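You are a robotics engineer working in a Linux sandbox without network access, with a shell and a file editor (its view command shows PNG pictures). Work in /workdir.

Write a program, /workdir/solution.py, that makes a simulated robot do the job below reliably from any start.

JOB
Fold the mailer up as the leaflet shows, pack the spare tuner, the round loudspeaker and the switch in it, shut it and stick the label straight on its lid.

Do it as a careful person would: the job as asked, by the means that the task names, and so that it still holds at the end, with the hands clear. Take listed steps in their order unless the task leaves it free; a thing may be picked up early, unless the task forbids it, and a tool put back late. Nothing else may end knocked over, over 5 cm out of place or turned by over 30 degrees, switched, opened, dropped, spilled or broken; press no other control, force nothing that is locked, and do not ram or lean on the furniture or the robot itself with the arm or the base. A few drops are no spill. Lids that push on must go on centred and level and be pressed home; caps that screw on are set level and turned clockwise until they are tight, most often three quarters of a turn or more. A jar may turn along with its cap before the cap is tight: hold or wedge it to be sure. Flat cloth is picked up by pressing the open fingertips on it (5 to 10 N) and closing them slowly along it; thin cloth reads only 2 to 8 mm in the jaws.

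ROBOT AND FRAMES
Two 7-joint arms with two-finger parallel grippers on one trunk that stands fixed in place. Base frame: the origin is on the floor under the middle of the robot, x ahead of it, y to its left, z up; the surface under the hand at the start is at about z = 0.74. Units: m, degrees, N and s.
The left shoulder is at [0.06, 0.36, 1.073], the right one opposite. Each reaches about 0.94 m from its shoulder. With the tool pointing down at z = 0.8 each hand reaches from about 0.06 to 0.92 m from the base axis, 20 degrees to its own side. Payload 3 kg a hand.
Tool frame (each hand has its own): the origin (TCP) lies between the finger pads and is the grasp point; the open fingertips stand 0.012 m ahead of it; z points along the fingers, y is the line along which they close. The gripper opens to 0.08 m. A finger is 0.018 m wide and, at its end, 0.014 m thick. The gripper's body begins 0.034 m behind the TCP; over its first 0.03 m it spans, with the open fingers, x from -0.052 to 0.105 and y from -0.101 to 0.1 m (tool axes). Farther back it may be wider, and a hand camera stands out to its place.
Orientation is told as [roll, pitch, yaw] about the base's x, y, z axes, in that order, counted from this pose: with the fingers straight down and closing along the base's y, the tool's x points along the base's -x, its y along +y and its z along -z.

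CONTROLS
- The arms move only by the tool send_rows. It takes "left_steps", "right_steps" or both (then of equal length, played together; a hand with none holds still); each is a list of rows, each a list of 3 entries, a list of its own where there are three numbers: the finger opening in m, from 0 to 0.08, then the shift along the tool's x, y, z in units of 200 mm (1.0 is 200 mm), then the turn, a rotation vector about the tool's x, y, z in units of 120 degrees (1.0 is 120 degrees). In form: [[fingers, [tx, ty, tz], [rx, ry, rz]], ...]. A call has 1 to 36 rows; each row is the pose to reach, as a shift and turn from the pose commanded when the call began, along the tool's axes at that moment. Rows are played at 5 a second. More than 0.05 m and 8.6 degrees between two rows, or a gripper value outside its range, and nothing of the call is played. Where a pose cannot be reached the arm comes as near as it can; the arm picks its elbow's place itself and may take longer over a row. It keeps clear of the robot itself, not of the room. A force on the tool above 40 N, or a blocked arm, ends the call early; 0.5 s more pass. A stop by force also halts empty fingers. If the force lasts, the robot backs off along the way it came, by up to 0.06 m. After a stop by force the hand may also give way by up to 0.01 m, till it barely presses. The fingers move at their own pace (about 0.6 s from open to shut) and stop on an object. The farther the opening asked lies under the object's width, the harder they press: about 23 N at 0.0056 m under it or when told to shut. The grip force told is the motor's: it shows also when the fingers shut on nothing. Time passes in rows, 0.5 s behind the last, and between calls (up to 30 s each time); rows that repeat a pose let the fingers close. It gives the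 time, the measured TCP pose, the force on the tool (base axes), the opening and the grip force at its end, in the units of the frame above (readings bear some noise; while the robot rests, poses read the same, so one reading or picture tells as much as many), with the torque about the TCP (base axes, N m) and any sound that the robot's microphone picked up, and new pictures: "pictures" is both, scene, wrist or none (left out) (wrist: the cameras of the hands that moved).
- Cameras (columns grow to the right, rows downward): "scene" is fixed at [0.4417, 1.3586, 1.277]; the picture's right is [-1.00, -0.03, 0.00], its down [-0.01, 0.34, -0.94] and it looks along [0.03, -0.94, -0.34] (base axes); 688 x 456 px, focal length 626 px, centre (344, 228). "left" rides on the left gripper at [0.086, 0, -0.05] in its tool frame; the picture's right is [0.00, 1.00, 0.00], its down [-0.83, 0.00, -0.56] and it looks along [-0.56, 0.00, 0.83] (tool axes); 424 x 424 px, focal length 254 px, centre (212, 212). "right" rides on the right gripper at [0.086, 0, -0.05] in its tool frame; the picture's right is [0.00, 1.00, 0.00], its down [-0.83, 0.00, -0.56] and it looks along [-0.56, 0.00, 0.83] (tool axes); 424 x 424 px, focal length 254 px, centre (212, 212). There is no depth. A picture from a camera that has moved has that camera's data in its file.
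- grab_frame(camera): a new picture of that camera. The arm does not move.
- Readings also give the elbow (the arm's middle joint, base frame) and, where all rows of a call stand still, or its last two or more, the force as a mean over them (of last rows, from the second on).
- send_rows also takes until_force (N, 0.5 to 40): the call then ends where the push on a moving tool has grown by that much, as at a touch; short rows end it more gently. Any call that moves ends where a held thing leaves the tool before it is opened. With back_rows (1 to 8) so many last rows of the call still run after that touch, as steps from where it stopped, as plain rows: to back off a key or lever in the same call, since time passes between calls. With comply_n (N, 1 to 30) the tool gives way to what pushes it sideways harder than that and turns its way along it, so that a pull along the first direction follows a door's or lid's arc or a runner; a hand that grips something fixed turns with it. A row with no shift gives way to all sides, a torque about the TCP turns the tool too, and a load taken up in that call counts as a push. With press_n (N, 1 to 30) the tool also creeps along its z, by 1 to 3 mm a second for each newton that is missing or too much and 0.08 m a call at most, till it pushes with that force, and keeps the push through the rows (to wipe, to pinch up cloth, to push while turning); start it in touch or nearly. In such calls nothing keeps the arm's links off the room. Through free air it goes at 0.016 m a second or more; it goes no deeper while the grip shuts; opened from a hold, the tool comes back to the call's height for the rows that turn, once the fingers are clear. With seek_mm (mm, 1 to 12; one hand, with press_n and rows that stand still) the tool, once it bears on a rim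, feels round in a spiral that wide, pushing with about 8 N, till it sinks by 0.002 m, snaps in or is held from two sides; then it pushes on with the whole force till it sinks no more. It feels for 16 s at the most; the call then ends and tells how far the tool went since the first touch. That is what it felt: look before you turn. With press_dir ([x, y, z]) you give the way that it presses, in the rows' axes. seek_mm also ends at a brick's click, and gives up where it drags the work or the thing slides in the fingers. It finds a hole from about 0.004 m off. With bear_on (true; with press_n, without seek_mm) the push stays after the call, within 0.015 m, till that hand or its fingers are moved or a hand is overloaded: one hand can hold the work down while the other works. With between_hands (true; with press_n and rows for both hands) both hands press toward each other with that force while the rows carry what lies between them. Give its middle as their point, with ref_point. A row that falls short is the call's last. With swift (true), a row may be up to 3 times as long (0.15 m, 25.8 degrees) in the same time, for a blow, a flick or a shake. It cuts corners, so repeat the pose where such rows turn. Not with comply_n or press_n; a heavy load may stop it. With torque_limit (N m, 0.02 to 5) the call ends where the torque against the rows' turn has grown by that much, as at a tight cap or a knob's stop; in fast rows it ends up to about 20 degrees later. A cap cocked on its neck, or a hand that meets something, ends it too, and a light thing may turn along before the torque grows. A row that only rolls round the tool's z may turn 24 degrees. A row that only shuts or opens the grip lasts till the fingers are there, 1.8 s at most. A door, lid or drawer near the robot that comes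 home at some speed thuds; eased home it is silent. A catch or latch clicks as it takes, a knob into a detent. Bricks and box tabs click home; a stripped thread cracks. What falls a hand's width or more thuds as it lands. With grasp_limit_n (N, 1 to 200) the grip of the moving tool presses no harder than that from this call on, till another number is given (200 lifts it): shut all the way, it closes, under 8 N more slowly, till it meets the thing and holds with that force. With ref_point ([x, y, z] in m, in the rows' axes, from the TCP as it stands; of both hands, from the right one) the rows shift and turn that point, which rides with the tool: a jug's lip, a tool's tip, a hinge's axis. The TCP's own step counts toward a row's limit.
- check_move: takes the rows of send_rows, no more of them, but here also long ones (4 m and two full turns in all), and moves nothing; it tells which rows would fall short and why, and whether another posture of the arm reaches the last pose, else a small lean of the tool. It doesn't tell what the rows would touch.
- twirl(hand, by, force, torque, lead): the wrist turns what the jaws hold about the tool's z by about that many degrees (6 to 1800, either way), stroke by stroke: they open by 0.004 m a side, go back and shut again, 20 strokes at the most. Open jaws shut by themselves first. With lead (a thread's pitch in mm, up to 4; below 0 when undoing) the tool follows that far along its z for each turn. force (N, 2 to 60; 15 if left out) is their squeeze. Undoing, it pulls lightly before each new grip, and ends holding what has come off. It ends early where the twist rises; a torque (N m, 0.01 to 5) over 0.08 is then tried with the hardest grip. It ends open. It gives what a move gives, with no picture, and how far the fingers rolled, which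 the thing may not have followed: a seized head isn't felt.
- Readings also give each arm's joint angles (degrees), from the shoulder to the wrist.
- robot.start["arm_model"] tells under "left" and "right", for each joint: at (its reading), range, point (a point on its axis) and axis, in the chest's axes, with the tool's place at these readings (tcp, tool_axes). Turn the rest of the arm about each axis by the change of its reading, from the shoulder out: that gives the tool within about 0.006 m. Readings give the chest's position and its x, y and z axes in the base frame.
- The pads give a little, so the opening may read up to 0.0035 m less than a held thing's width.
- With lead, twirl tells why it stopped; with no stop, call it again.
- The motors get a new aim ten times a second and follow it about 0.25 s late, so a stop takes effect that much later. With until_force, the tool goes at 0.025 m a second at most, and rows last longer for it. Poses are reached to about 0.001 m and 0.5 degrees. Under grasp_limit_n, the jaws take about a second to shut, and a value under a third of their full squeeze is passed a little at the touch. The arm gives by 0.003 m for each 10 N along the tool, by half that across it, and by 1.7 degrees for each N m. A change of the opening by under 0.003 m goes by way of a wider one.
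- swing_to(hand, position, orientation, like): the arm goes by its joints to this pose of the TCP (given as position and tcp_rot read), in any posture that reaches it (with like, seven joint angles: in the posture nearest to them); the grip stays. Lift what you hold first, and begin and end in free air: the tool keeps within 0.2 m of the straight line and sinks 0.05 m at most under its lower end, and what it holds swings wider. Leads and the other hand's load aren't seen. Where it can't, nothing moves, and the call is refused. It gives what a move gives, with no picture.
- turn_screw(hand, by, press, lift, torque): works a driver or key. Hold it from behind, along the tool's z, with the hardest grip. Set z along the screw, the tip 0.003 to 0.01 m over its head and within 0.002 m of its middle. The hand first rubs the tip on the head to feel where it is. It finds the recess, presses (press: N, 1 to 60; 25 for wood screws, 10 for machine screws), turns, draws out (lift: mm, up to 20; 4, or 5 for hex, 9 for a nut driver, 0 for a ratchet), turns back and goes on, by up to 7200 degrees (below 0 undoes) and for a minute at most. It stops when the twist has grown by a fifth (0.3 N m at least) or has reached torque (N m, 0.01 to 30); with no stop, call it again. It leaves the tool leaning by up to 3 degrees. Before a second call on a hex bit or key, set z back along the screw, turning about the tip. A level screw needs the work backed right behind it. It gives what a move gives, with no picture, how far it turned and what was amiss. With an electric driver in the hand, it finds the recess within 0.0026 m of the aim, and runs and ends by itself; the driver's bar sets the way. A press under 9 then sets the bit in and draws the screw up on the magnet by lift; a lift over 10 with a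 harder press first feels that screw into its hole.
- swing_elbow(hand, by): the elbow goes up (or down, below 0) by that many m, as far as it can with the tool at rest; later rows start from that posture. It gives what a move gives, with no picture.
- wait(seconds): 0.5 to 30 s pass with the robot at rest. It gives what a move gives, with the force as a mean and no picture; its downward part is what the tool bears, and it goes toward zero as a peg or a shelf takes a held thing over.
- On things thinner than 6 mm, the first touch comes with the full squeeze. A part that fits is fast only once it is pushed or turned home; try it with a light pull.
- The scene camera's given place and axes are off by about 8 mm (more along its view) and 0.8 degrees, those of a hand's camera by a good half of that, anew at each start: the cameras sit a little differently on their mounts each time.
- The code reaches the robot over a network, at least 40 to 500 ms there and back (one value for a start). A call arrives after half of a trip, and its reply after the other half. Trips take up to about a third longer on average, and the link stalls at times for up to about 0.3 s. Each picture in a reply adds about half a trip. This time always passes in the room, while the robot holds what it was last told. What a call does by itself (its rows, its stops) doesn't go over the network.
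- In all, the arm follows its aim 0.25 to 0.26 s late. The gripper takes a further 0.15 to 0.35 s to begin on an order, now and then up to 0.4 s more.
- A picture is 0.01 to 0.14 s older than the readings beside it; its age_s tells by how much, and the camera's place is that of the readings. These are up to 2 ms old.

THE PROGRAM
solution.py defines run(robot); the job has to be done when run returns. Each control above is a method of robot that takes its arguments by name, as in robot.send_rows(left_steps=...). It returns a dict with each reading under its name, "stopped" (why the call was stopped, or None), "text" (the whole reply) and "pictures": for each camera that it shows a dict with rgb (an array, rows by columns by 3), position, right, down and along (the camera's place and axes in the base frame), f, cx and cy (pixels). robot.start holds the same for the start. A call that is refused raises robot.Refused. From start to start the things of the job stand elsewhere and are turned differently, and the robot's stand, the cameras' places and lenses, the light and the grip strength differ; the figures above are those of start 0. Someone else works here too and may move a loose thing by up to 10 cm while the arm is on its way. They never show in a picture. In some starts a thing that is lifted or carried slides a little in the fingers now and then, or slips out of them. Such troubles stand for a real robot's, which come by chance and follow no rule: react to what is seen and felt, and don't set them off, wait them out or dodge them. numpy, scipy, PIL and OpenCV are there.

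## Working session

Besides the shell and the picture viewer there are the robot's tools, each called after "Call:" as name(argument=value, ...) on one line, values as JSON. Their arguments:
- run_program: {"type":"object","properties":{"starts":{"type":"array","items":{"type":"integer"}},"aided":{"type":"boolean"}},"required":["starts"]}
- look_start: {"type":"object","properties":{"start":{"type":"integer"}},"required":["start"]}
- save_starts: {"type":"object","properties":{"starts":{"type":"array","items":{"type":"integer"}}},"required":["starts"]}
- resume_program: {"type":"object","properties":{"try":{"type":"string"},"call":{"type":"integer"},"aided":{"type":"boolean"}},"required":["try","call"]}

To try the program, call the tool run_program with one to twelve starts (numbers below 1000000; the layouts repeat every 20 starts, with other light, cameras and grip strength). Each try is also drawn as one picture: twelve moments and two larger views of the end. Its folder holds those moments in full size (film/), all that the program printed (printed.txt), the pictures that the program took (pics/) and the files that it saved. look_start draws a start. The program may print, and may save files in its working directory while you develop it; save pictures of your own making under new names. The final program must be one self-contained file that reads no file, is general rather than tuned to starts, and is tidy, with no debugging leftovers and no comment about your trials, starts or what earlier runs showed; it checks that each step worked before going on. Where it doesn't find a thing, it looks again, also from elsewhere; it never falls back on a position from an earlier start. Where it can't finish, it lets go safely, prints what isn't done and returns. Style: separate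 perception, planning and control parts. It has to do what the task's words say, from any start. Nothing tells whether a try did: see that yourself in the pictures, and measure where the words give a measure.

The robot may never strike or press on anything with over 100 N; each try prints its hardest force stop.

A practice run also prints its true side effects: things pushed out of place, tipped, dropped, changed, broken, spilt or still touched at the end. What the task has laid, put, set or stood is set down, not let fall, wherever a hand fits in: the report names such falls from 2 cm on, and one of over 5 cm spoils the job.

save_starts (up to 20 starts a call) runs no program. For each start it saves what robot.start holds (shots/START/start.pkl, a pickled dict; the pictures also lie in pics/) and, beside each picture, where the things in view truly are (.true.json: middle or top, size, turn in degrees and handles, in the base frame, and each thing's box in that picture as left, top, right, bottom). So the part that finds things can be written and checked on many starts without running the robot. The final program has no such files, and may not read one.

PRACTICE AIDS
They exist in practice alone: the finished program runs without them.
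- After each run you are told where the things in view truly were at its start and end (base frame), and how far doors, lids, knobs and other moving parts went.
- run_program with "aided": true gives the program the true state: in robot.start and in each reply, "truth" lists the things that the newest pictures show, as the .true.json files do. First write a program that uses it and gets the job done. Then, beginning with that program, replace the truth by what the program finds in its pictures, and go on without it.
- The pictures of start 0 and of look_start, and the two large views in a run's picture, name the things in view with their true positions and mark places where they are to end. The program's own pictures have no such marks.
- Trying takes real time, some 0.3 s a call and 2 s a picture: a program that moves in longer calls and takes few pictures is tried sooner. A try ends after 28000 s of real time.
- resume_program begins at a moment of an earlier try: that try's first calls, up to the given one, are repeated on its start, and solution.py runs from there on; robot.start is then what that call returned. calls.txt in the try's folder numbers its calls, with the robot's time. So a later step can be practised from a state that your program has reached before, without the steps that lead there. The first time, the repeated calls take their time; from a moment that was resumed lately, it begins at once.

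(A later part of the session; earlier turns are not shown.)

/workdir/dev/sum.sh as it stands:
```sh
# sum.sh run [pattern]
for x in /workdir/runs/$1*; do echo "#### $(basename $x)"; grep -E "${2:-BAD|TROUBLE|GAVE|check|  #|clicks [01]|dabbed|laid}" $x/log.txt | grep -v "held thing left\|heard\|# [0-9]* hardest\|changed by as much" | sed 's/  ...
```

```bash
cd /workdir && N=22 W=130 sh dev/sum.sh 087 "BAD|TROUBLE|GAVE|refused|kept|glide|FORCED|drawn|rub|lies|label at"
```

```text
#### 087_start22
 FORCED
 lies tuner [-55.4 -2.9 3. ] 91
 lies loudspeaker [5.3 8.8 3. ] -102
 lies switch [ 49.6 -21.4 3. ] -91
[498] drawn l:[-46.4 -14.1 29.9] F[-1. 0.5 3.1] g0.0 | d(-0.1,-1.0,-0.4) z-0 bw=88 fw=90 lbe=89 lfe=90 liw=86 low=90 lwt=93 riw=86
[649] rub l:[-0.4 -29.6 66.8] F[-0.5 -2.6 6.3] g40.5 | d(0.1,-0.3,-0.1) z-0 bw=91 fw=89 liw=89 llw=96 lwt=90 l=92 riw=87 rlw=95 rw
 refused right it found no way there; nothing moved
 refused right it found no way there; nothing moved
 refused right it found no way there; nothing moved
 refused right it found no way there; nothing moved
 glide right
 refused right it found no way there; nothing moved
 refused right it found no way there; nothing moved
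 refused right it found no way there; nothing moved
 refused right it found no way there; nothing moved
 glide right
 refused right it found no way there; nothing moved
 refused right it found no way there; nothing moved
 refused right it found no way there; nothing moved
 refused right it found no way there; nothing moved
 glide right
 refused left it found no way there; nothing moved
#### 087_start33
 FORCED
 lies tuner [-51.8 -11.3 3. ] -91
 lies loudspeaker [7.4 8.6 3. ] -176
 lies switch [ 50.8 -15.4 3. ] 90
[476] drawn l:[-45.2 -14. 30.1] F[0. 0.3 0.2] g0.0 | d(-0.7,-0.1,-1.0) z-0 bw=85 fw=90 lbe=90 lfe=90 liw=87 llw=11 low=90 lwt=93 r
[495] drawn l:[-44.8 -14.3 30.2] F[-1.3 0.7 3.5] g0.2 | d(-0.8,0.1,-1.1) z-0 bw=85 fw=90 lbe=90 lfe=90 liw=87 llw=11 low=90 lwt=93
[642] rub l:[-0.3 -29.9 66.7] F[-0.7 -3.5 11.3] g40.1 | d(-0.6,-0.3,-0.6) z-0 bw=91 fw=89 liw=89 llw=90 lwt=90 l=92 riw=88 rlw=92 
 kept 0.7 best 0.7
 glide right
 kept 0.7 best 0.7
 glide right
 label at [ 1.5 -1.3 0. ] 1.6
 label at [ 1.5 -1.3 0. ] 1.6
 label at [ 2.2 -0.4 0. ] 1.6
#### 087_start35
 FORCED
 lies tuner [-53.5 -3.2 3. ] 90
 lies loudspeaker [6. 9. 3.] -68
 lies switch [ 50.2 -14.7 3. ] 90
[519] drawn l:[-45. -13.7 30.2] F[-1.3 0.3 2.6] g0.2 | d(-0.3,0.2,-0.2) z-0 bw=85 fw=90 lbe=89 lfe=90 liw=89 llw=11 low=90 lwt=90 
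[538] drawn l:[-46.7 -13.5 30.5] F[-0.1 0.2 -0.2] g0.2 | d(-0.2,0.1,-0.1) z-0 bw=84 fw=90 lbe=89 lfe=90 liw=89 llw=11 low=90 lwt=9
[557] drawn l:[-46. -12.8 30.1] F[-0.1 -0.1 -0.2] g0.0 | d(0.5,0.1,-0.3) z-0 bw=84 fw=90 lbe=89 lfe=90 liw=89 llw=11 low=90 lwt=90
[698] rub l:[0.4 -31.1 66.5] F[-2. -4.6 12.2] g40.3 | d(-0.3,-0.2,0.3) z-0 bw=90 fw=89 liw=91 llw=90 lwt=89 l=92 riw=90 rlw=90 rwt
 kept 6.3 best 1.2
 glide right
 kept 10.5 best 1.2
 glide right
 label at [-1. -0.7 0. ] -0.1
 label at [-1. -0.7 0. ] -0.1
 label at [-0.3 0.8 0. ] -0.2
#### 087_start41
 lies switch [ 51.5 -16.2 3. ] 90
 lies loudspeaker [8. 8.7 3. ] 45
 FORCED
 lies tuner [-54.5 -12.3 3. ] -90
[475] drawn l:[-46.6 -13.9 30.3] F[-0.1 0.1 0.5] g0.0 | d(-0.9,-0.4,-0.3) z-0 bw=88 fw=90 lbe=89 lfe=90 liw=86 low=90 lwt=93 rfe=9
[626] rub l:[1. -30.9 66.6] F[0.2 -3. 8.9] g40.1 | d(0.4,0.0,0.1) z-0 bw=91 fw=89 liw=88 llw=93 lwt=92 l=92 riw=88 rlw=97 rwt=91 t
 kept 1.4 best 0.5
 glide right
 kept 1.4 best 0.5
 glide right
 label at [-0.1 -0.7 0. ] 0.1
 label at [-0.1 -0.7 0. ] 0.0
 label at [0.7 2.5 0. ] 0.2
```

```bash
cd /workdir && sed -n 421,833p src/steps.py
```

```text
    def lock(self, side):
        """Pinch the rolled wall flat, and slide down on it till its tabs click into the floor."""
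        def pinch(z, **options):
            self.go({side: on_side(side, pinch_pose(z))}, speed=12, rest=4, **options)
            self.report(('pinch', z, self.arms.clicks), side)

        self.roll(side, [(135, 40), (143, 34)], 4)
        for grips in ((31, 28), (24, 20), (16, 12)):
            path = [make_pose((BASE_X + 2, -2, 41), (-90, 4, 12), grip, (0, -grip / 2, -7)) for grip in grips]
            self.go({side: on_side(side, path)}, speed=8, spin=15, rest=3)
            self.report(grips, side)
        pinch(32, grasp_limit_n=16)
        pinch(29, grasp_limit_n=5)
        depth = 24.0
        for _ in range(9):
            pinch(depth)
            if self.arms.clicks >= 2:
                break
            depth -= np.clip(0.35 * (34 - self.force(side)[2]), -1, 3)
        locked = self.arms.clicks > 0
        self.shift(side, z=4, speed=12)
        self.shift(side, grip=24 if locked else 70, rest=3, grasp_limit_n=200)
        self.shift(side, z=60)

    def seat_side(self, side):
        """Press on top of the side wall till both of its tabs have clicked home."""
        spots = [on_side(side, press_pose(BASE_X - 6, y, (-90, 0, 0), 0, WALL + CARD + 1)) for y in (-14, 12, -32)]
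        self.park(OTHER[side])
        self.enter(side, shifted(np.array(spots), z=6))
        for spot, newtons in zip(spots, (24, 30, 30)):
            self.go({side: [raised(self.here(side), spot[2] + 6), shifted(spot, z=6)]}, speed=60)
            self.press(side, spot, newtons)
            self.arms.wait(10)
            self.report('held', side)
            if self.arms.clicks >= 2:
                break
        self.shift(side, z=40)
        log('   clicks', self.arms.clicks)
        self.arms.clicks = 0

    def level(self, points):
        """How high the ground is at these places; not a number where no loose part can lie."""
        on_board = (np.abs(self.board.to_local(points)[:, :2]) < (75, 120)).all(1)
        in_mailer = (np.abs(self.box.to_local(points)[:, :2]) < (BASE_X, BASE_Y)).all(1)
        near = np.minimum(*(np.linalg.norm(points - frame.origin, axis=1) for frame in (self.box, self.board))) < 300
        free = near & ~in_mailer & (points[:, 0] > self.room.edge_x) & (self.room.clearance(points + (0, 0, 60)) > 15)
        return np.where(on_board | free, TABLE + BOARD.thickness * on_board, np.nan)

    def find_parts(self):
        """The loose parts on the board; failing that, one round the mailer or the board, seen from afar and from near."""
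        def look(names, middle, reach, pitch):
            views = [self.sight('left', middle, 340, (azimuth, pitch, 0)) for azimuth in (180, 90)]
            return {name: part for name in names if (part := find_part(views, name, middle, reach, self.level))}

        parts = look(self.loose, self.board.origin, 190, -10)
        for place in (*self.box.to_base([(-240, -20, 0), (150, -20, 0), (-200, 180, 0), (0, 130, 0)]), self.board.origin):
            if parts:
                break
            with suppress(Trouble):
                view = self.sight('left', np.r_[min(place[0], 640), place[1:]], 470, (180, -12, 0))
                for name in self.loose:
                    if not parts and (hint := spot_part([view], name, place, 320, self.level)):
                        parts = look([name], hint.frame.origin, 24, -18)
        if not parts:
            raise Trouble('not to be seen: ' + ', '.join(self.loose))
        return parts

    def make_room(self, point):
        """Drag the mailer away from a point that a hand has to reach down to, and to where parts can be carried in."""
        hand = 'right' if self.box.to_local(point)[0] < 0 else 'left'
        hold = side_hold(hand)
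        self.room.add('reach', Frame(point, self.box.yaw), 160, 130, 40)
        try:
            self.take_wall(hand, hold, [{hand: [hold]}, {'left': WAY_IN}], SIDE_WALL)
        finally:
            del self.room.blocks['reach']
        self.leave_side_wall(hand)
        self.park('right')

    def pack(self):
        """Pack the part that is nearest to the mailer, so that it isn't carried over another, and see that it lies there."""
        self.park('right')
        if not (self.carried and self.fuller()):
            parts, gate = self.find_parts(), self.box.place(WAY_IN)[0, :3]
            names = sorted(parts, key=lambda name: np.linalg.norm(parts[name].frame.origin - gate))
            self.carried = names[len(self.failed_at) // 2 % len(names)]
            part = parts[self.carried]
            cramped = stage_strain(self.room, self.models, {'left': self.box.place(WAY_IN)}) > 5
            if cramped or in_the_way(self.box, part.frame.origin):
                self.make_room(part.frame.origin)
            self.set_down(self.carried, *self.pick_up(self.carried, part))
            self.part_left(self.carried)
            self.locate('left')
            if not self.fuller():
                raise Trouble(f'the {self.carried} is not seen in the mailer')
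        self.loose.remove(self.carried)
        self.carried = None

    def look_inside(self):
        self.park('right')
        return covered_spots(self.sight('left', self.box.origin, 350, (self.box.yaw - 90, -15, 0)), self.box)

    def fuller(self):
        """Whether more of the mailer's floor is covered than at the last look."""
        before, self.covered = self.covered, len(self.look_inside())
        log('   covered', before, self.covered)
        return self.covered > before + 350

    def clear_sides(self):
        """With a light touch on its top, draw in a part that lies where a wing of the lid comes down."""
        for _ in range(3):
            spots = self.look_inside()
            sides = [side for side in (-1, 1) if np.sum(side * spots[:, 0] > 67) > 40]
            log('   spots', np.percentile(spots[:, 0], (0.5, 99.5)), np.percentile(spots[:, 1], 0.5), sides)
            if not sides:
                return
            spot = press_pose(52 * sides[0], -14, (-90, 0, 0), 0, 14)
            self.enter('left', [shifted(spot, z=45)], [spot])
            self.arms.move({'left': self.box.place(spot)}, until_force=2)
            self.shift('left', z=0.3 * (self.force('left')[2] - 2.5), speed=10, rest=2)
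            self.report('touch', 'left')
            self.shift('left', x=-7 * sides[0], speed=10, rest=2)
            self.report('drawn', 'left')
            self.shift('left', z=70, speed=60)
            self.locate('left')

    def set_down(self, name, hand, carry):
        """Carry the part into the mailer, and feel for a spot where it reaches the floor; failing that, take it back."""
        self.go({hand: carry[1:-1]})
        for tried, (x, y) in enumerate(((0, 0), (0, -6), (0, 8), (-6, 0), (6, 0), (0, -12), (0, 16), (0, 0))):
            self.check_grip(hand, 16, 64, 'the ' + name)
            place = shifted(carry[-1], x, y)
            self.go({hand: raised(place, self.here(hand)[2])}, speed=25)
            self.arms.move({hand: self.box.place(place)}, until_force=4, rest=1)
            self.report('down', hand)
            if self.here(hand)[2] < place[2] + 8 + 2.5 * tried:
                self.shift(hand, grip=self.arms.opening(hand) + 6, rest=3)
                self.shift(hand, z=90, speed=80)
                return
            self.shift(hand, z=8, speed=40)
        self.go({hand: carry[-2:0:-1]})
        raise Trouble(f'the {name} does not go down into the mailer')

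    def pick_up(self, name, part):
        """Grip the part in the way that suits the arms best; tell the hand, and the path on which to carry it."""
        grips = part_grips(self.room, self.models, name, part, self.box)
        paths = [(hand, self.box.place(carry_path(hand, name, grip, part, self.box))) for hand, grip in grips]
        chosen = self.reach(paths)
        hand, grip = grips[chosen]
        self.go({hand: self.box.local(shifted(paths[chosen][1][0], z=90, grip=80))})
        part = confirm_part([self.picture(hand)], name, part)
        if not part:
            raise Trouble(f'the {name} has moved')
        self.part_seen(name, part)
        path = carry_path(hand, name, grip, part, self.box)
        self.go({hand: shifted(path[0], z=40)})
        self.go({hand: path[0]}, speed=25, rest=1, until_force=6)
        self.shift(hand, grip=0, rest=3)
        self.report('held', hand)
        self.check_grip(hand, 16, 64, 'the ' + name)
        return hand, shifted(path, grip=0)

    def fold_wing(self, side):
        anchor = OTHER[side]
        self.room.blocks.pop('parts', None)
        hold = side_hold(anchor)
        path = on_side(side, [shifted(wing_pose(0, 14), x=20), wing_pose(0, 14), *[wing_pose(angle) for angle in span(0, 160, 8)]])
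        self.take_wall(anchor, hold, [{anchor: [hold], side: path[::3]}], SIDE_WALL)
        self.shift(anchor, z=-2, speed=10)
        self.enter(side, path)
        self.go({side: path[1:]}, speed=70, rest=2)
        self.report('160', side + ' ' + anchor)
        self.arms.wait(8)
        self.go({side: on_side(side, [*[wing_pose(angle, 2) for angle in span(160, 80, 10)], wing_pose(80, 30)])}, speed=70)
        self.shift(side, x=30 * SIDE[side])
        self.leave_side_wall(anchor)
        self.angles[side + ' lid wing'] = 95

    def leave_side_wall(self, hand):
        self.shift(hand, grip=30, rest=2)
        self.shift(hand, y=-20, z=50)

    def crease_tuck(self):
        """Start the tuck flap's crease, at a place that has room for shutting and labelling too."""
        hold, path = side_hold('left'), [fork_pose(angle, 6) for angle in span(0, 80, 8)]
        work = [{'left': [hold], 'right': path[::3]}, {'left': [lid_pose(36, 8), lid_pose(90)]},
                {'right': [tuck_pose(*stage) for stage in (TUCK_ALONE + TUCK_GUIDED)[::2]]}]
        layer, _, swing = label_grips(self.room, self.models, self.label, Frame((480, 0, TABLE), -90))[0]
        self.take_wall('left', hold, [*work, label_work(layer, swing)], SIDE_WALL)
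        self.shift('left', z=-2, speed=10)
        self.enter('right', [shifted(path[0], z=55, grip=40), *path])
        self.go({'right': shifted(path[0], grip=40)}, speed=80)
        self.shift('right', grip=0, rest=3, speed=40)
        self.check_grip('right', 1, 6, 'the tuck flap')
        self.go({'right': path[0]}, rest=3)
        self.go({'right': path}, rest=4)
        self.report('80', 'left right')
        self.go({'right': path[:3:-1]})
        self.go({'right': fork_pose(36, 30)}, rest=2)
        self.shift('right', y=-35, z=48)
        self.leave_side_wall('left')
        self.angles['tuck flap'] = 31

    def shut(self):
        """One hand bends the tuck flap and steers it behind the front wall; the other brings the lid down."""
        self.park('left')
        self.enter('right', [tuck_pose(*TUCK_ALONE[0], 10), *[tuck_pose(*stage) for stage in TUCK_ALONE + TUCK_GUIDED]],
                   partner=self.box.place([lid_pose(68)]))
        lags = np.linspace(16 if self.failed_at else 0, 0, len(TUCK_ALONE))
        self.shift('right', y=lags[0])
        self.go({'right': [shifted(tuck_pose(*stage), y=lag) for stage, lag in zip(TUCK_ALONE, lags)]}, speed=50, rest=3)
        self.report('alone', 'right', 'scene')
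        if self.force('right')[2] < 1:
            raise Trouble('the fingers missed the tuck flap')
        self.enter('left', [lid_pose(36, 8)], later=[lid_pose(42)])
        for part in (TUCK_GUIDED[:3], TUCK_GUIDED[3:5], TUCK_GUIDED[5:]):
            self.go({'right': [tuck_pose(*stage) for stage in part], 'left': [lid_pose(lid) for lid, _ in part]}, speed=40, rest=2)
            self.report(part[-1], 'right left', 'scene')
        self.go({'right': shifted(self.here('right'), y=-12, z=6), 'left': lid_pose(72)}, speed=30, rest=2)
        self.go({'right': shifted(self.here('right'), y=-30, z=40), 'left': lid_pose(76)}, speed=60)
        for lid in (84, 90, 94):
            self.go({'left': lid_pose(lid)}, speed=20, rest=2)
            self.report(lid, 'left')
        self.arms.wait(10)
        self.shift('left', z=60, speed=30)
        self.angles.update({'back wall': 90, 'lid': 90, 'tuck flap': 90, 'left lid wing': 92, 'right lid wing': 92})

    def press_lid(self):
        """Feel whether the lid is down; one that is caught on something is worked to and fro."""
        spot = press_pose(0, -30, (-90, 0, 0), 40, LID_TOP)
        self.park('right')
        self.enter('left', [shifted(spot, z=35)], [spot])
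        self.arms.move({'left': self.box.place(shifted(spot, z=-3))}, until_force=6)
        for x, y in ((0, 0), (6, 0), (-12, 0), (6, -6), (0, 6)) * 2:
            self.shift('left', x, y, np.clip(0.35 * (self.force('left')[2] - 14), -4, 2), speed=20, rest=2)
            self.report('rub', 'left')
            if self.box.local(self.arms.pose('left'))[2] < spot[2] + 5:
                self.shift('left', z=50, speed=30)
                return
        raise Trouble('the lid stays ajar')

    def find_label(self, hand):
        for distance, posture in ((260, (180, -10, 0)), (420, (180, -10, 0)), (420, (270, -10, 0))):
            views = [self.sight(hand, self.label.origin, distance, posture)]
            label = confirm(views, find_label(views))
            if label:
                return label.frame
        raise Trouble('the label is not to be seen')

    def stick_label(self):
        self.park('left')
        self.label = self.find_label('right')
        hand, slope, swing = self.rehearse(label_grips(self.room, self.models, self.label, self.box))
        path = self.box.local(label_path(slope, swing, self.label))
        self.go({hand: path[:2]})
        self.peel_label(hand, label_approach(slope, swing))
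        self.go({hand: shifted(path[-2:], grip=0)}, speed=100)
        for lag in (0, -6, 6):
            with suppress(Trouble):
                self.lay_label(hand, *self.meet_on_lid(hand, swing, lag))
                if self.label_on_lid(OTHER[hand]):
                    return
            self.withdraw()
        raise Trouble('the label does not stay on the lid')

    def rehearse(self, grips):
        """A peeled label can't be put down: go through the motions first, and tell the grip with which they work."""
        for hand, slope, swing in grips:
            work = label_work(hand, swing)
            take_up = partial(self.reach, [(hand, label_path(slope, swing, self.label))],
                              later=work[hand], partner=self.box.place(work[OTHER[hand]]))
            with suppress(Trouble):
                take_up()
                self.meet_on_lid(hand, swing)
                if np.linalg.norm(self.force(hand)) < 4:
                    self.withdraw()
                    take_up()
                    return hand, slope, swing
            self.withdraw()
            self.locate(hand)
        raise Trouble('no hand reaches the label')

    def meet_on_lid(self, hand, swing, lag=0.0):
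        """Trail the label onto the lid, and bring the other hand over it; tell the hands' poses for laying."""
        work = label_work(hand, swing)
        (above, pose), hold = work[hand], shifted(work[OTHER[hand]][0], y=lag)
        self.reach([(hand, self.box.place([above, pose]))], partner=self.box.place([hold]), laden=True)
        self.go({hand: above}, speed=100)
        self.go({hand: [shifted(pose, y=20, z=24), shifted(pose, y=9, z=7), pose]}, speed=15, rest=2)
        self.label_report('laid', hand, self.box.moved(*LABEL_PLACE.origin))
        self.enter(OTHER[hand], [shifted(hold, y=30, z=25), shifted(hold, z=6)])
        return pose, hold

    def peel_label(self, hand, path):
        """Pinch the label's jutting edge and draw it up; a label that creeps in the jaws for long is pinched anew."""
        path = self.box.local(self.label.place(path))
        self.go({hand: path[:2]})
        self.go({hand: path[2:]}, speed=20, rest=2)
        for _ in range(5):
            for grip in (9, 4, 0):
                self.go({hand: shifted(path[-1], grip=grip)}, speed=10, rest=3)
            self.label_report('gripped', hand)
            if self.pull_free(hand, 4.5):
                self.shift(hand, z=50, until_force=6)
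                self.label_report('up', hand)
                return
            self.shift(hand, z=-2, grip=9, rest=3)
        raise Trouble('the label does not come off its liner')

    def pull_free(self, hand, newtons):
        """Keep up a pull that is too light to tip the feeder; tell whether the label has come off."""
        bottom, felt = self.here(hand)[2], False
        for _ in range(32):
            force = self.force(hand)
            slack = np.linalg.norm(force) < 1.5
            if slack and self.here(hand)[2] > bottom + 8:
                if not felt:
                    raise Trouble('the fingers missed the label')
                return True
            felt = felt or force[2] < -2
            self.shift(hand, *0.25 * (force + (0, 0, newtons)), speed=10)
            self.arms.wait(0.5 if slack else 4)
            self.label_report('pull', hand, None, False)
        return False

    def lay_label(self, hand, pose, hold):
        """The other hand presses the label's far part on, so that the pad comes off its glue."""
        presser = OTHER[hand]
        self.go({presser: shifted(hold, z=6)}, speed=40)
        self.press(presser, hold, 9)
        self.go({hand: shifted(pose, z=2, grip=6)}, speed=20, rest=3)
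        self.go({hand: [shifted(pose, y=-back, z=2 + 0.7 * back, grip=6) for back in (1, 2, 4, 8, 16, 25)]}, speed=6, rest=2)
        self.label_report('off', hand, self.box.moved(*LABEL_PLACE.origin))
        self.shift(presser, z=30, speed=40)
        self.shift(hand, y=-20, z=30)
        self.park(presser)
        self.park(hand)

    def label_on_lid(self, hand):
        """Where the label lies on the lid, if it does."""
        self.park(OTHER[hand])
        place = self.box.moved(*LABEL_PLACE.origin)
        for distance, posture in ((300, (180, -10, 0)), (380, (180 + 90 * SIDE[hand], -10, 0))):
            views = [self.sight(hand, place.origin, distance, posture)]
            label = confirm(views, narrow(views, Thing(LABEL, place), 40, 30, 3))
            if label:
                log('   label at', place.to_local(label.frame.origin), round(label.frame.yaw - place.yaw, 1))
                return label.frame
        return None

    def dab_label(self):
        """Press the label on all over, and measure how straight it lies."""
        hand = 'left' if self.box.origin[1] > 0 else 'right'
        label = self.label_on_lid(hand) or self.box.moved(*LABEL_PLACE.origin)
        spots = self.box.local(label.place([press_pose(x, y, (-90, 0, 0), 0, 0) for y in (21, 0, -21) for x in (0, -26, 26)]))
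        self.enter(hand, shifted(spots, z=12))
        for spot in spots:
            self.go({hand: [raised(self.here(hand), spot[2] + 12), shifted(spot, z=12), shifted(spot, z=3)]}, speed=60)
            self.press(hand, spot, 11)
        self.shift(hand, z=40, speed=40)
        self.label_report('dabbed', hand, self.box.moved(*LABEL_PLACE.origin))
        label = self.label_on_lid(hand)
        if not label:
            raise Trouble('the label is not seen on the lid')
        if abs(skew := wrap(label.yaw - self.box.yaw)) > 4:
            print(f'not done: the label sticks {abs(skew):.0f} degrees askew')

    def attempt(self, title, action, goal, looker):
        """Do a step and look at the result, till the creases named in the goal stand within their bounds."""
        self.failed_at, self.tried, look = [], [], goal is not None
        goal = goal or {}
        for _ in range(6):
            trouble = None
            try:
                action()
                self.withdraw()
            except (Trouble, self.arms.robot.Refused) as error:
                trouble = error
                log('TROUBLE', error, self.arms.joints('left'), self.arms.joints('right'))
                self.retreat()
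            if look or trouble:
                self.locate(looker, goal)
            wrong = [name for name, (low, high) in goal.items() if not low < self.angles[name] < high]
            if not wrong and not trouble:
                return
            print(f'{title}: {trouble or "not as it should be: " + ", ".join(wrong)}')
            if goal and not wrong:
                return
            self.failed_at.append(self.box)
        raise Trouble('six attempts failed')

    def steps(self):
        """Per step: its title, its action, the bounds of the crease angles after it, and the hand that looks at them."""
        steps = [('start the front crease', self.prise_front_wall, {'front wall': (10, 110)}, 'left'),
                 ('raise the front wall', self.raise_front_wall, {'front wall': (68, 110)}, 'left'),
                 ('raise the back wall', self.raise_back_wall, {'back wall': (66, 100)}, 'left')]
        for side in ('right', 'left'):
            goal = {f'{side} {wall} ear': (65, 135) for wall in ('front', 'back')}
            steps.append((f'fold the {side} ears', partial(self.fold_ears, side), goal, 'right'))
        for side in ('right', 'left'):
            steps.append((f'close the {side} side', partial(self.close_side, side), {side + ' outer wall': (78, 102)}, 'left'))
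            steps.append((f'press the {side} side home', partial(self.seat_side, side), None, 'left'))
        steps.append(('press the right side down again', partial(self.seat_side, 'right'), {}, 'left'))
        steps += [(f'pack the {which} part', self.pack, None, 'left') for which in ('first', 'second', 'third')]
        steps.append(('clear the sides for the wings', self.clear_sides, None, 'left'))
        steps += [(f'fold the {side} wing', partial(self.fold_wing, side), {side + ' lid wing': (70, 125)}, 'left')
                  for side in HANDS]
        return steps + [('crease the tuck flap', self.crease_tuck, {}, 'right'),
                        ('shut the lid', self.shut, {'lid': (72, 105)}, 'right'),
                        ('press the lid home', self.press_lid, {}, 'right'),
                        ('stick the label on', self.stick_label, None, 'right'),
                        ('press the label down', self.dab_label, None, 'right')]
```

```bash
cd /workdir && cat dev/lg.sh; grep -n "== crease the tuck" -A 150 runs/087_start22/log.txt | grep -v "hardest\|heard" | sed 's/ \+/ /g' | cut -c1-170 | head -90
```

```text
# lg.sh dir from-title [n lines]
grep -v "place \[\|# [0-9]* hardest" /workdir/runs/$1/log.txt | sed 's/ \+/ /g; s/the force on the tool passed its limit at 40 N.*measured one/40N/; s/approached as far as the arm can//; s/; the commanded pose.*//' | sed -n "/== $2/,\$p" | cut -c1-${W:-200} | head -${3:-40}
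211:== crease the tuck flap call 573 clock 1285.1
212- label grips [(14.3, 'left', 56, 30), (15.2, 'left', 46, 30), (17.1, 'left', 37, 30), (23.8, 'left', 56, 50), (24.5, 'left', 46, 50)]
213- place [495. 60. 740. -90.] cost 0.2 crowd 0.0 [ 2.1 0.3 2.8 19.9]
214- place [495. -90. 740. -90.] cost 0.6 crowd 0.0 [11.4 0.5 4. 3. ]
215- place [390. 0. 740. -90.] cost 0.8 crowd 0.0 [9.2 0.5 3.2 3.8]
216- place [ 540. 150. 740. -110.] cost 1.0 crowd 0.1 [1.2 0.1 3.8 1.1]
217- place [540. 150. 740. -70.] cost 1.2 crowd 0.2 [ 9. 0.2 0.5 16.4]
218- place [ 495. -15. 740. -120.] cost 1.3 crowd 0.0 [1.3 0.4 3. 1.3]
219- place [480. -15. 740. -60.] cost 1.3 crowd 0.0 [353.2 0.4 0.8 1. ]
220- place [ 390. 105. 740. -110.] cost 1.4 crowd 0.0 [25.4 0.2 3.7 3.5]
221- place [ 390. -135. 740. -100.] cost 1.5 crowd 0.1 [25.3 0.6 13.4 3.3]
222- place [375. 120. 740. -70.] cost 1.6 crowd 0.1 [70.1 0.7 2.5 2.4]
223- place [ 525. -165. 740. -110.] cost 1.6 crowd 0.1 [ 4.6 11.5 3. 5.6]
224- place [345. -90. 740. -70.] cost 2.1 crowd 0.0 [547.3 0.4 49.8 1.1]
225- split left 3
226-[579] gripped l:[-88.7 -28.6 42.3] F[-0.1 0. 0. ] g9.5 | d(1.5,-0.3,-0.1) z0 bw=90 fw=90 lbe=90 lfe=90 liw=89 llw=96 low=90 lwt=92
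227-[580] dragged l:[-89.4 -28.2 42.3] F[0.2 0.2 0.3] g9.5 | d(0.7,0.4,0.1) z0 bw=90 fw=90 lbe=90 lfe=90 liw=89 llw=96 low=90 lwt=92 riw=87
228-[588] 80 l:[-89.4 -28. 42.3] F[-0.1 0.7 4.7] g9.5 r:[51.3 31.5 166.7] F[1.9 -1.1 6.3] g6.6 | d(0.2,1.4,0.7) z-0 fw=90 lbe=90 lfe=90 liw=89 llw=96 low=90 lwt=92 l=3 rl
229- # 589 stopped in row 5 (right hand): the held thing left the tool; the commanded pose is now the measured one
230- # 590 stopped in row 4 (right hand): the held thing left the tool; the commanded pose is now the measured one
231- # 591 stopped in row 3 (right hand): the held thing left the tool; the commanded pose is now the measured one
232- split left 3
233- split left 2
234-[609] LOCATED 0.91 d(0.3,-0.1,-0.3) rlw=95/155
235-== shut the lid call 609 clock 1365.6
236- posture right [ 83. -1. -45. 129. -20. 48. 81.] strain 5.1 [0.6 0. 0. 0. 0. 0. 2.1 0. 0.1 0. ]
237-[615] alone r:[28.6 -50.9 129. ] F[-0.8 -1. 2.8] g40.0 | d(0.2,1.9,0.6) z-0 bw=90 fw=90 llw=96 lwt=90 l=35 riw=87 rlw=95 row=90 rwt=92 tf=88
238- posture left [ -15. 62. 84. 83. -49. 105. -142.] strain 2.3 [0. 0. 1.3 0. 0. 0.7 0. 0. 0.2 0. ]
239- split left 3
240-[621] (50, 114) r:[28.1 -51.1 100. ] F[0.6 -3.9 -0.6] g39.7 l:[-27.2 27.9 103.6] F[0.8 3.8 6. ] g40.2 | d(0.3,2.6,0.6) z-0 bw=91 fw=90 llw=96 low=90 lwt=90 l=46 riw=8
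241-[623] (62, 115) r:[27.9 -56. 81.3] F[0.3 -3.4 -1.6] g39.7 l:[-27.4 20.2 93. ] F[1.1 0.6 7.8] g40.7 | d(0.2,3.0,0.7) z-0 bw=91 fw=90 llw=96 low=90 lwt=90 l=60 riw=87 r
242-[625] (68, 112) r:[27.2 -58.1 70.6] F[0.7 -3.6 -0. ] g39.3 l:[-28.1 17.1 87.7] F[0.4 2.8 2.6] g40.3 | d(-0.4,4.9,1.1) z-0 bw=91 fw=90 llw=96 low=90 lwt=90 l=68 riw=87
243-[628] 84 l:[-28.3 10.9 75.1] F[0. 0.4 1.4] g40.6 | d(-0.3,3.2,1.1) z-0 bw=91 fw=90 llw=96 low=90 lwt=90 l=83 riw=87 rlw=95 rwt=92 tf=96
244-[629] 90 l:[-28.1 9.7 72.3] F[-1.7 0.6 3.1] g40.6 | d(-0.1,2.9,1.0) z-0 bw=91 fw=90 llw=96 low=90 lwt=90 l=87 riw=87 rlw=95 rwt=92 tf=93
245-[630] 94 l:[-27.7 9.4 68.5] F[-1.2 0.8 4. ] g40.6 | d(-0.1,2.9,1.0) z-0 bw=91 fw=89 llw=96 low=90 lwt=90 l=91 riw=87 rlw=95 rwt=92 tf=88
246- split left 3
247-[643] LOCATED 0.94 d(0.2,-0.3,0.1) l=91/91
248-== press the lid home call 643 clock 1432.5
249- # 648 stopped in row 1 (left hand): the force on the tool changed by as much as was asked; the commanded pose now lies on the row's line, as far along as the tool go
250-[649] rub l:[-0.4 -29.6 66.8] F[-0.5 -2.6 6.3] g40.5 | d(0.1,-0.3,-0.1) z-0 bw=91 fw=89 liw=89 llw=96 lwt=90 l=92 riw=87 rlw=95 rwt=92 tf=88
251-[658] LOCATED 0.94 d(0.1,-0.6,0.1) 
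252-== stick the label on call 658 clock 1458.9
253- label grips [(16.8, 'left', 56, 50), (19.4, 'left', 46, 50), (19.7, 'left', 56, 30), (21.0, 'left', 46, 30), (23.1, 'left', 37, 30)]
254- posture left [ 3. 76. 78. 85. -112. 28. -177.] strain 12.0 [1.2 0.1 0. 0. 2.4 5.9 0.2 0.1 1.9 0. ]
255- split left 3
256- refused right it found no way there; nothing moved
257- split right 3
258- refused right it found no way there; nothing moved
259- split right 2
260- refused right it found no way there; nothing moved
261- split right 1
262- refused right it found no way there; nothing moved
263- split right 0
264- glide right
265- # 675 stopped in row 6 (left hand): the force on the tool passed its limit at 47 N (the readings are from after the stop) (hand on the other arm); the commanded pose
266- split left 3
267-[684] LOCATED 0.91 d(-0.8,-1.4,-0.1) 
268- posture left [ 4. 74. 76. 86. -125. 28. -171.] strain 15.1 [5.2 0.1 0. 0. 0.9 5.7 0.3 0.3 2.7 0. ]
269- split left 3
270- refused right it found no way there; nothing moved
271- split right 3
272- refused right it found no way there; nothing moved
273- split right 2
274- refused right it found no way there; nothing moved
275- split right 1
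276- refused right it found no way there; nothing moved
277- split right 0
278- glide right
279- # 697 stopped in row 6 (left hand): the force on the tool passed its limit at 47 N (the readings are from after the stop) (hand on the other arm); the commanded pose
280- split left 3
281-[705] LOCATED 0.90 d(-0.7,-1.3,-0.1) 
282- posture left [ 9. 68. 77. 83. -103. 50. -177.] strain 16.7 [9.9 0. 0. 0. 0. 1.4 0.8 1.2 3.1 0. ]
283- split left 3
284- refused right it found no way there; nothing moved
285- split right 3
286- refused right it found no way there; nothing moved
287- split right 2
288- refused right it found no way there; nothing moved
289- split right 1
290- refused right it found no way there; nothing moved
291- split right 0
292- glide right
293- # 718 stopped in row 6 (right hand): the force on the tool passed its limit at 40 N (the readings are from after the stop); the commanded pose is now the measured on
294- split left 3
295- refused left it found no way there; nothing moved
296- split left 2
297- refused left it found no way there; nothing moved
298- split left 1
299- refused left it found no way there; nothing moved
300- split left 0
```

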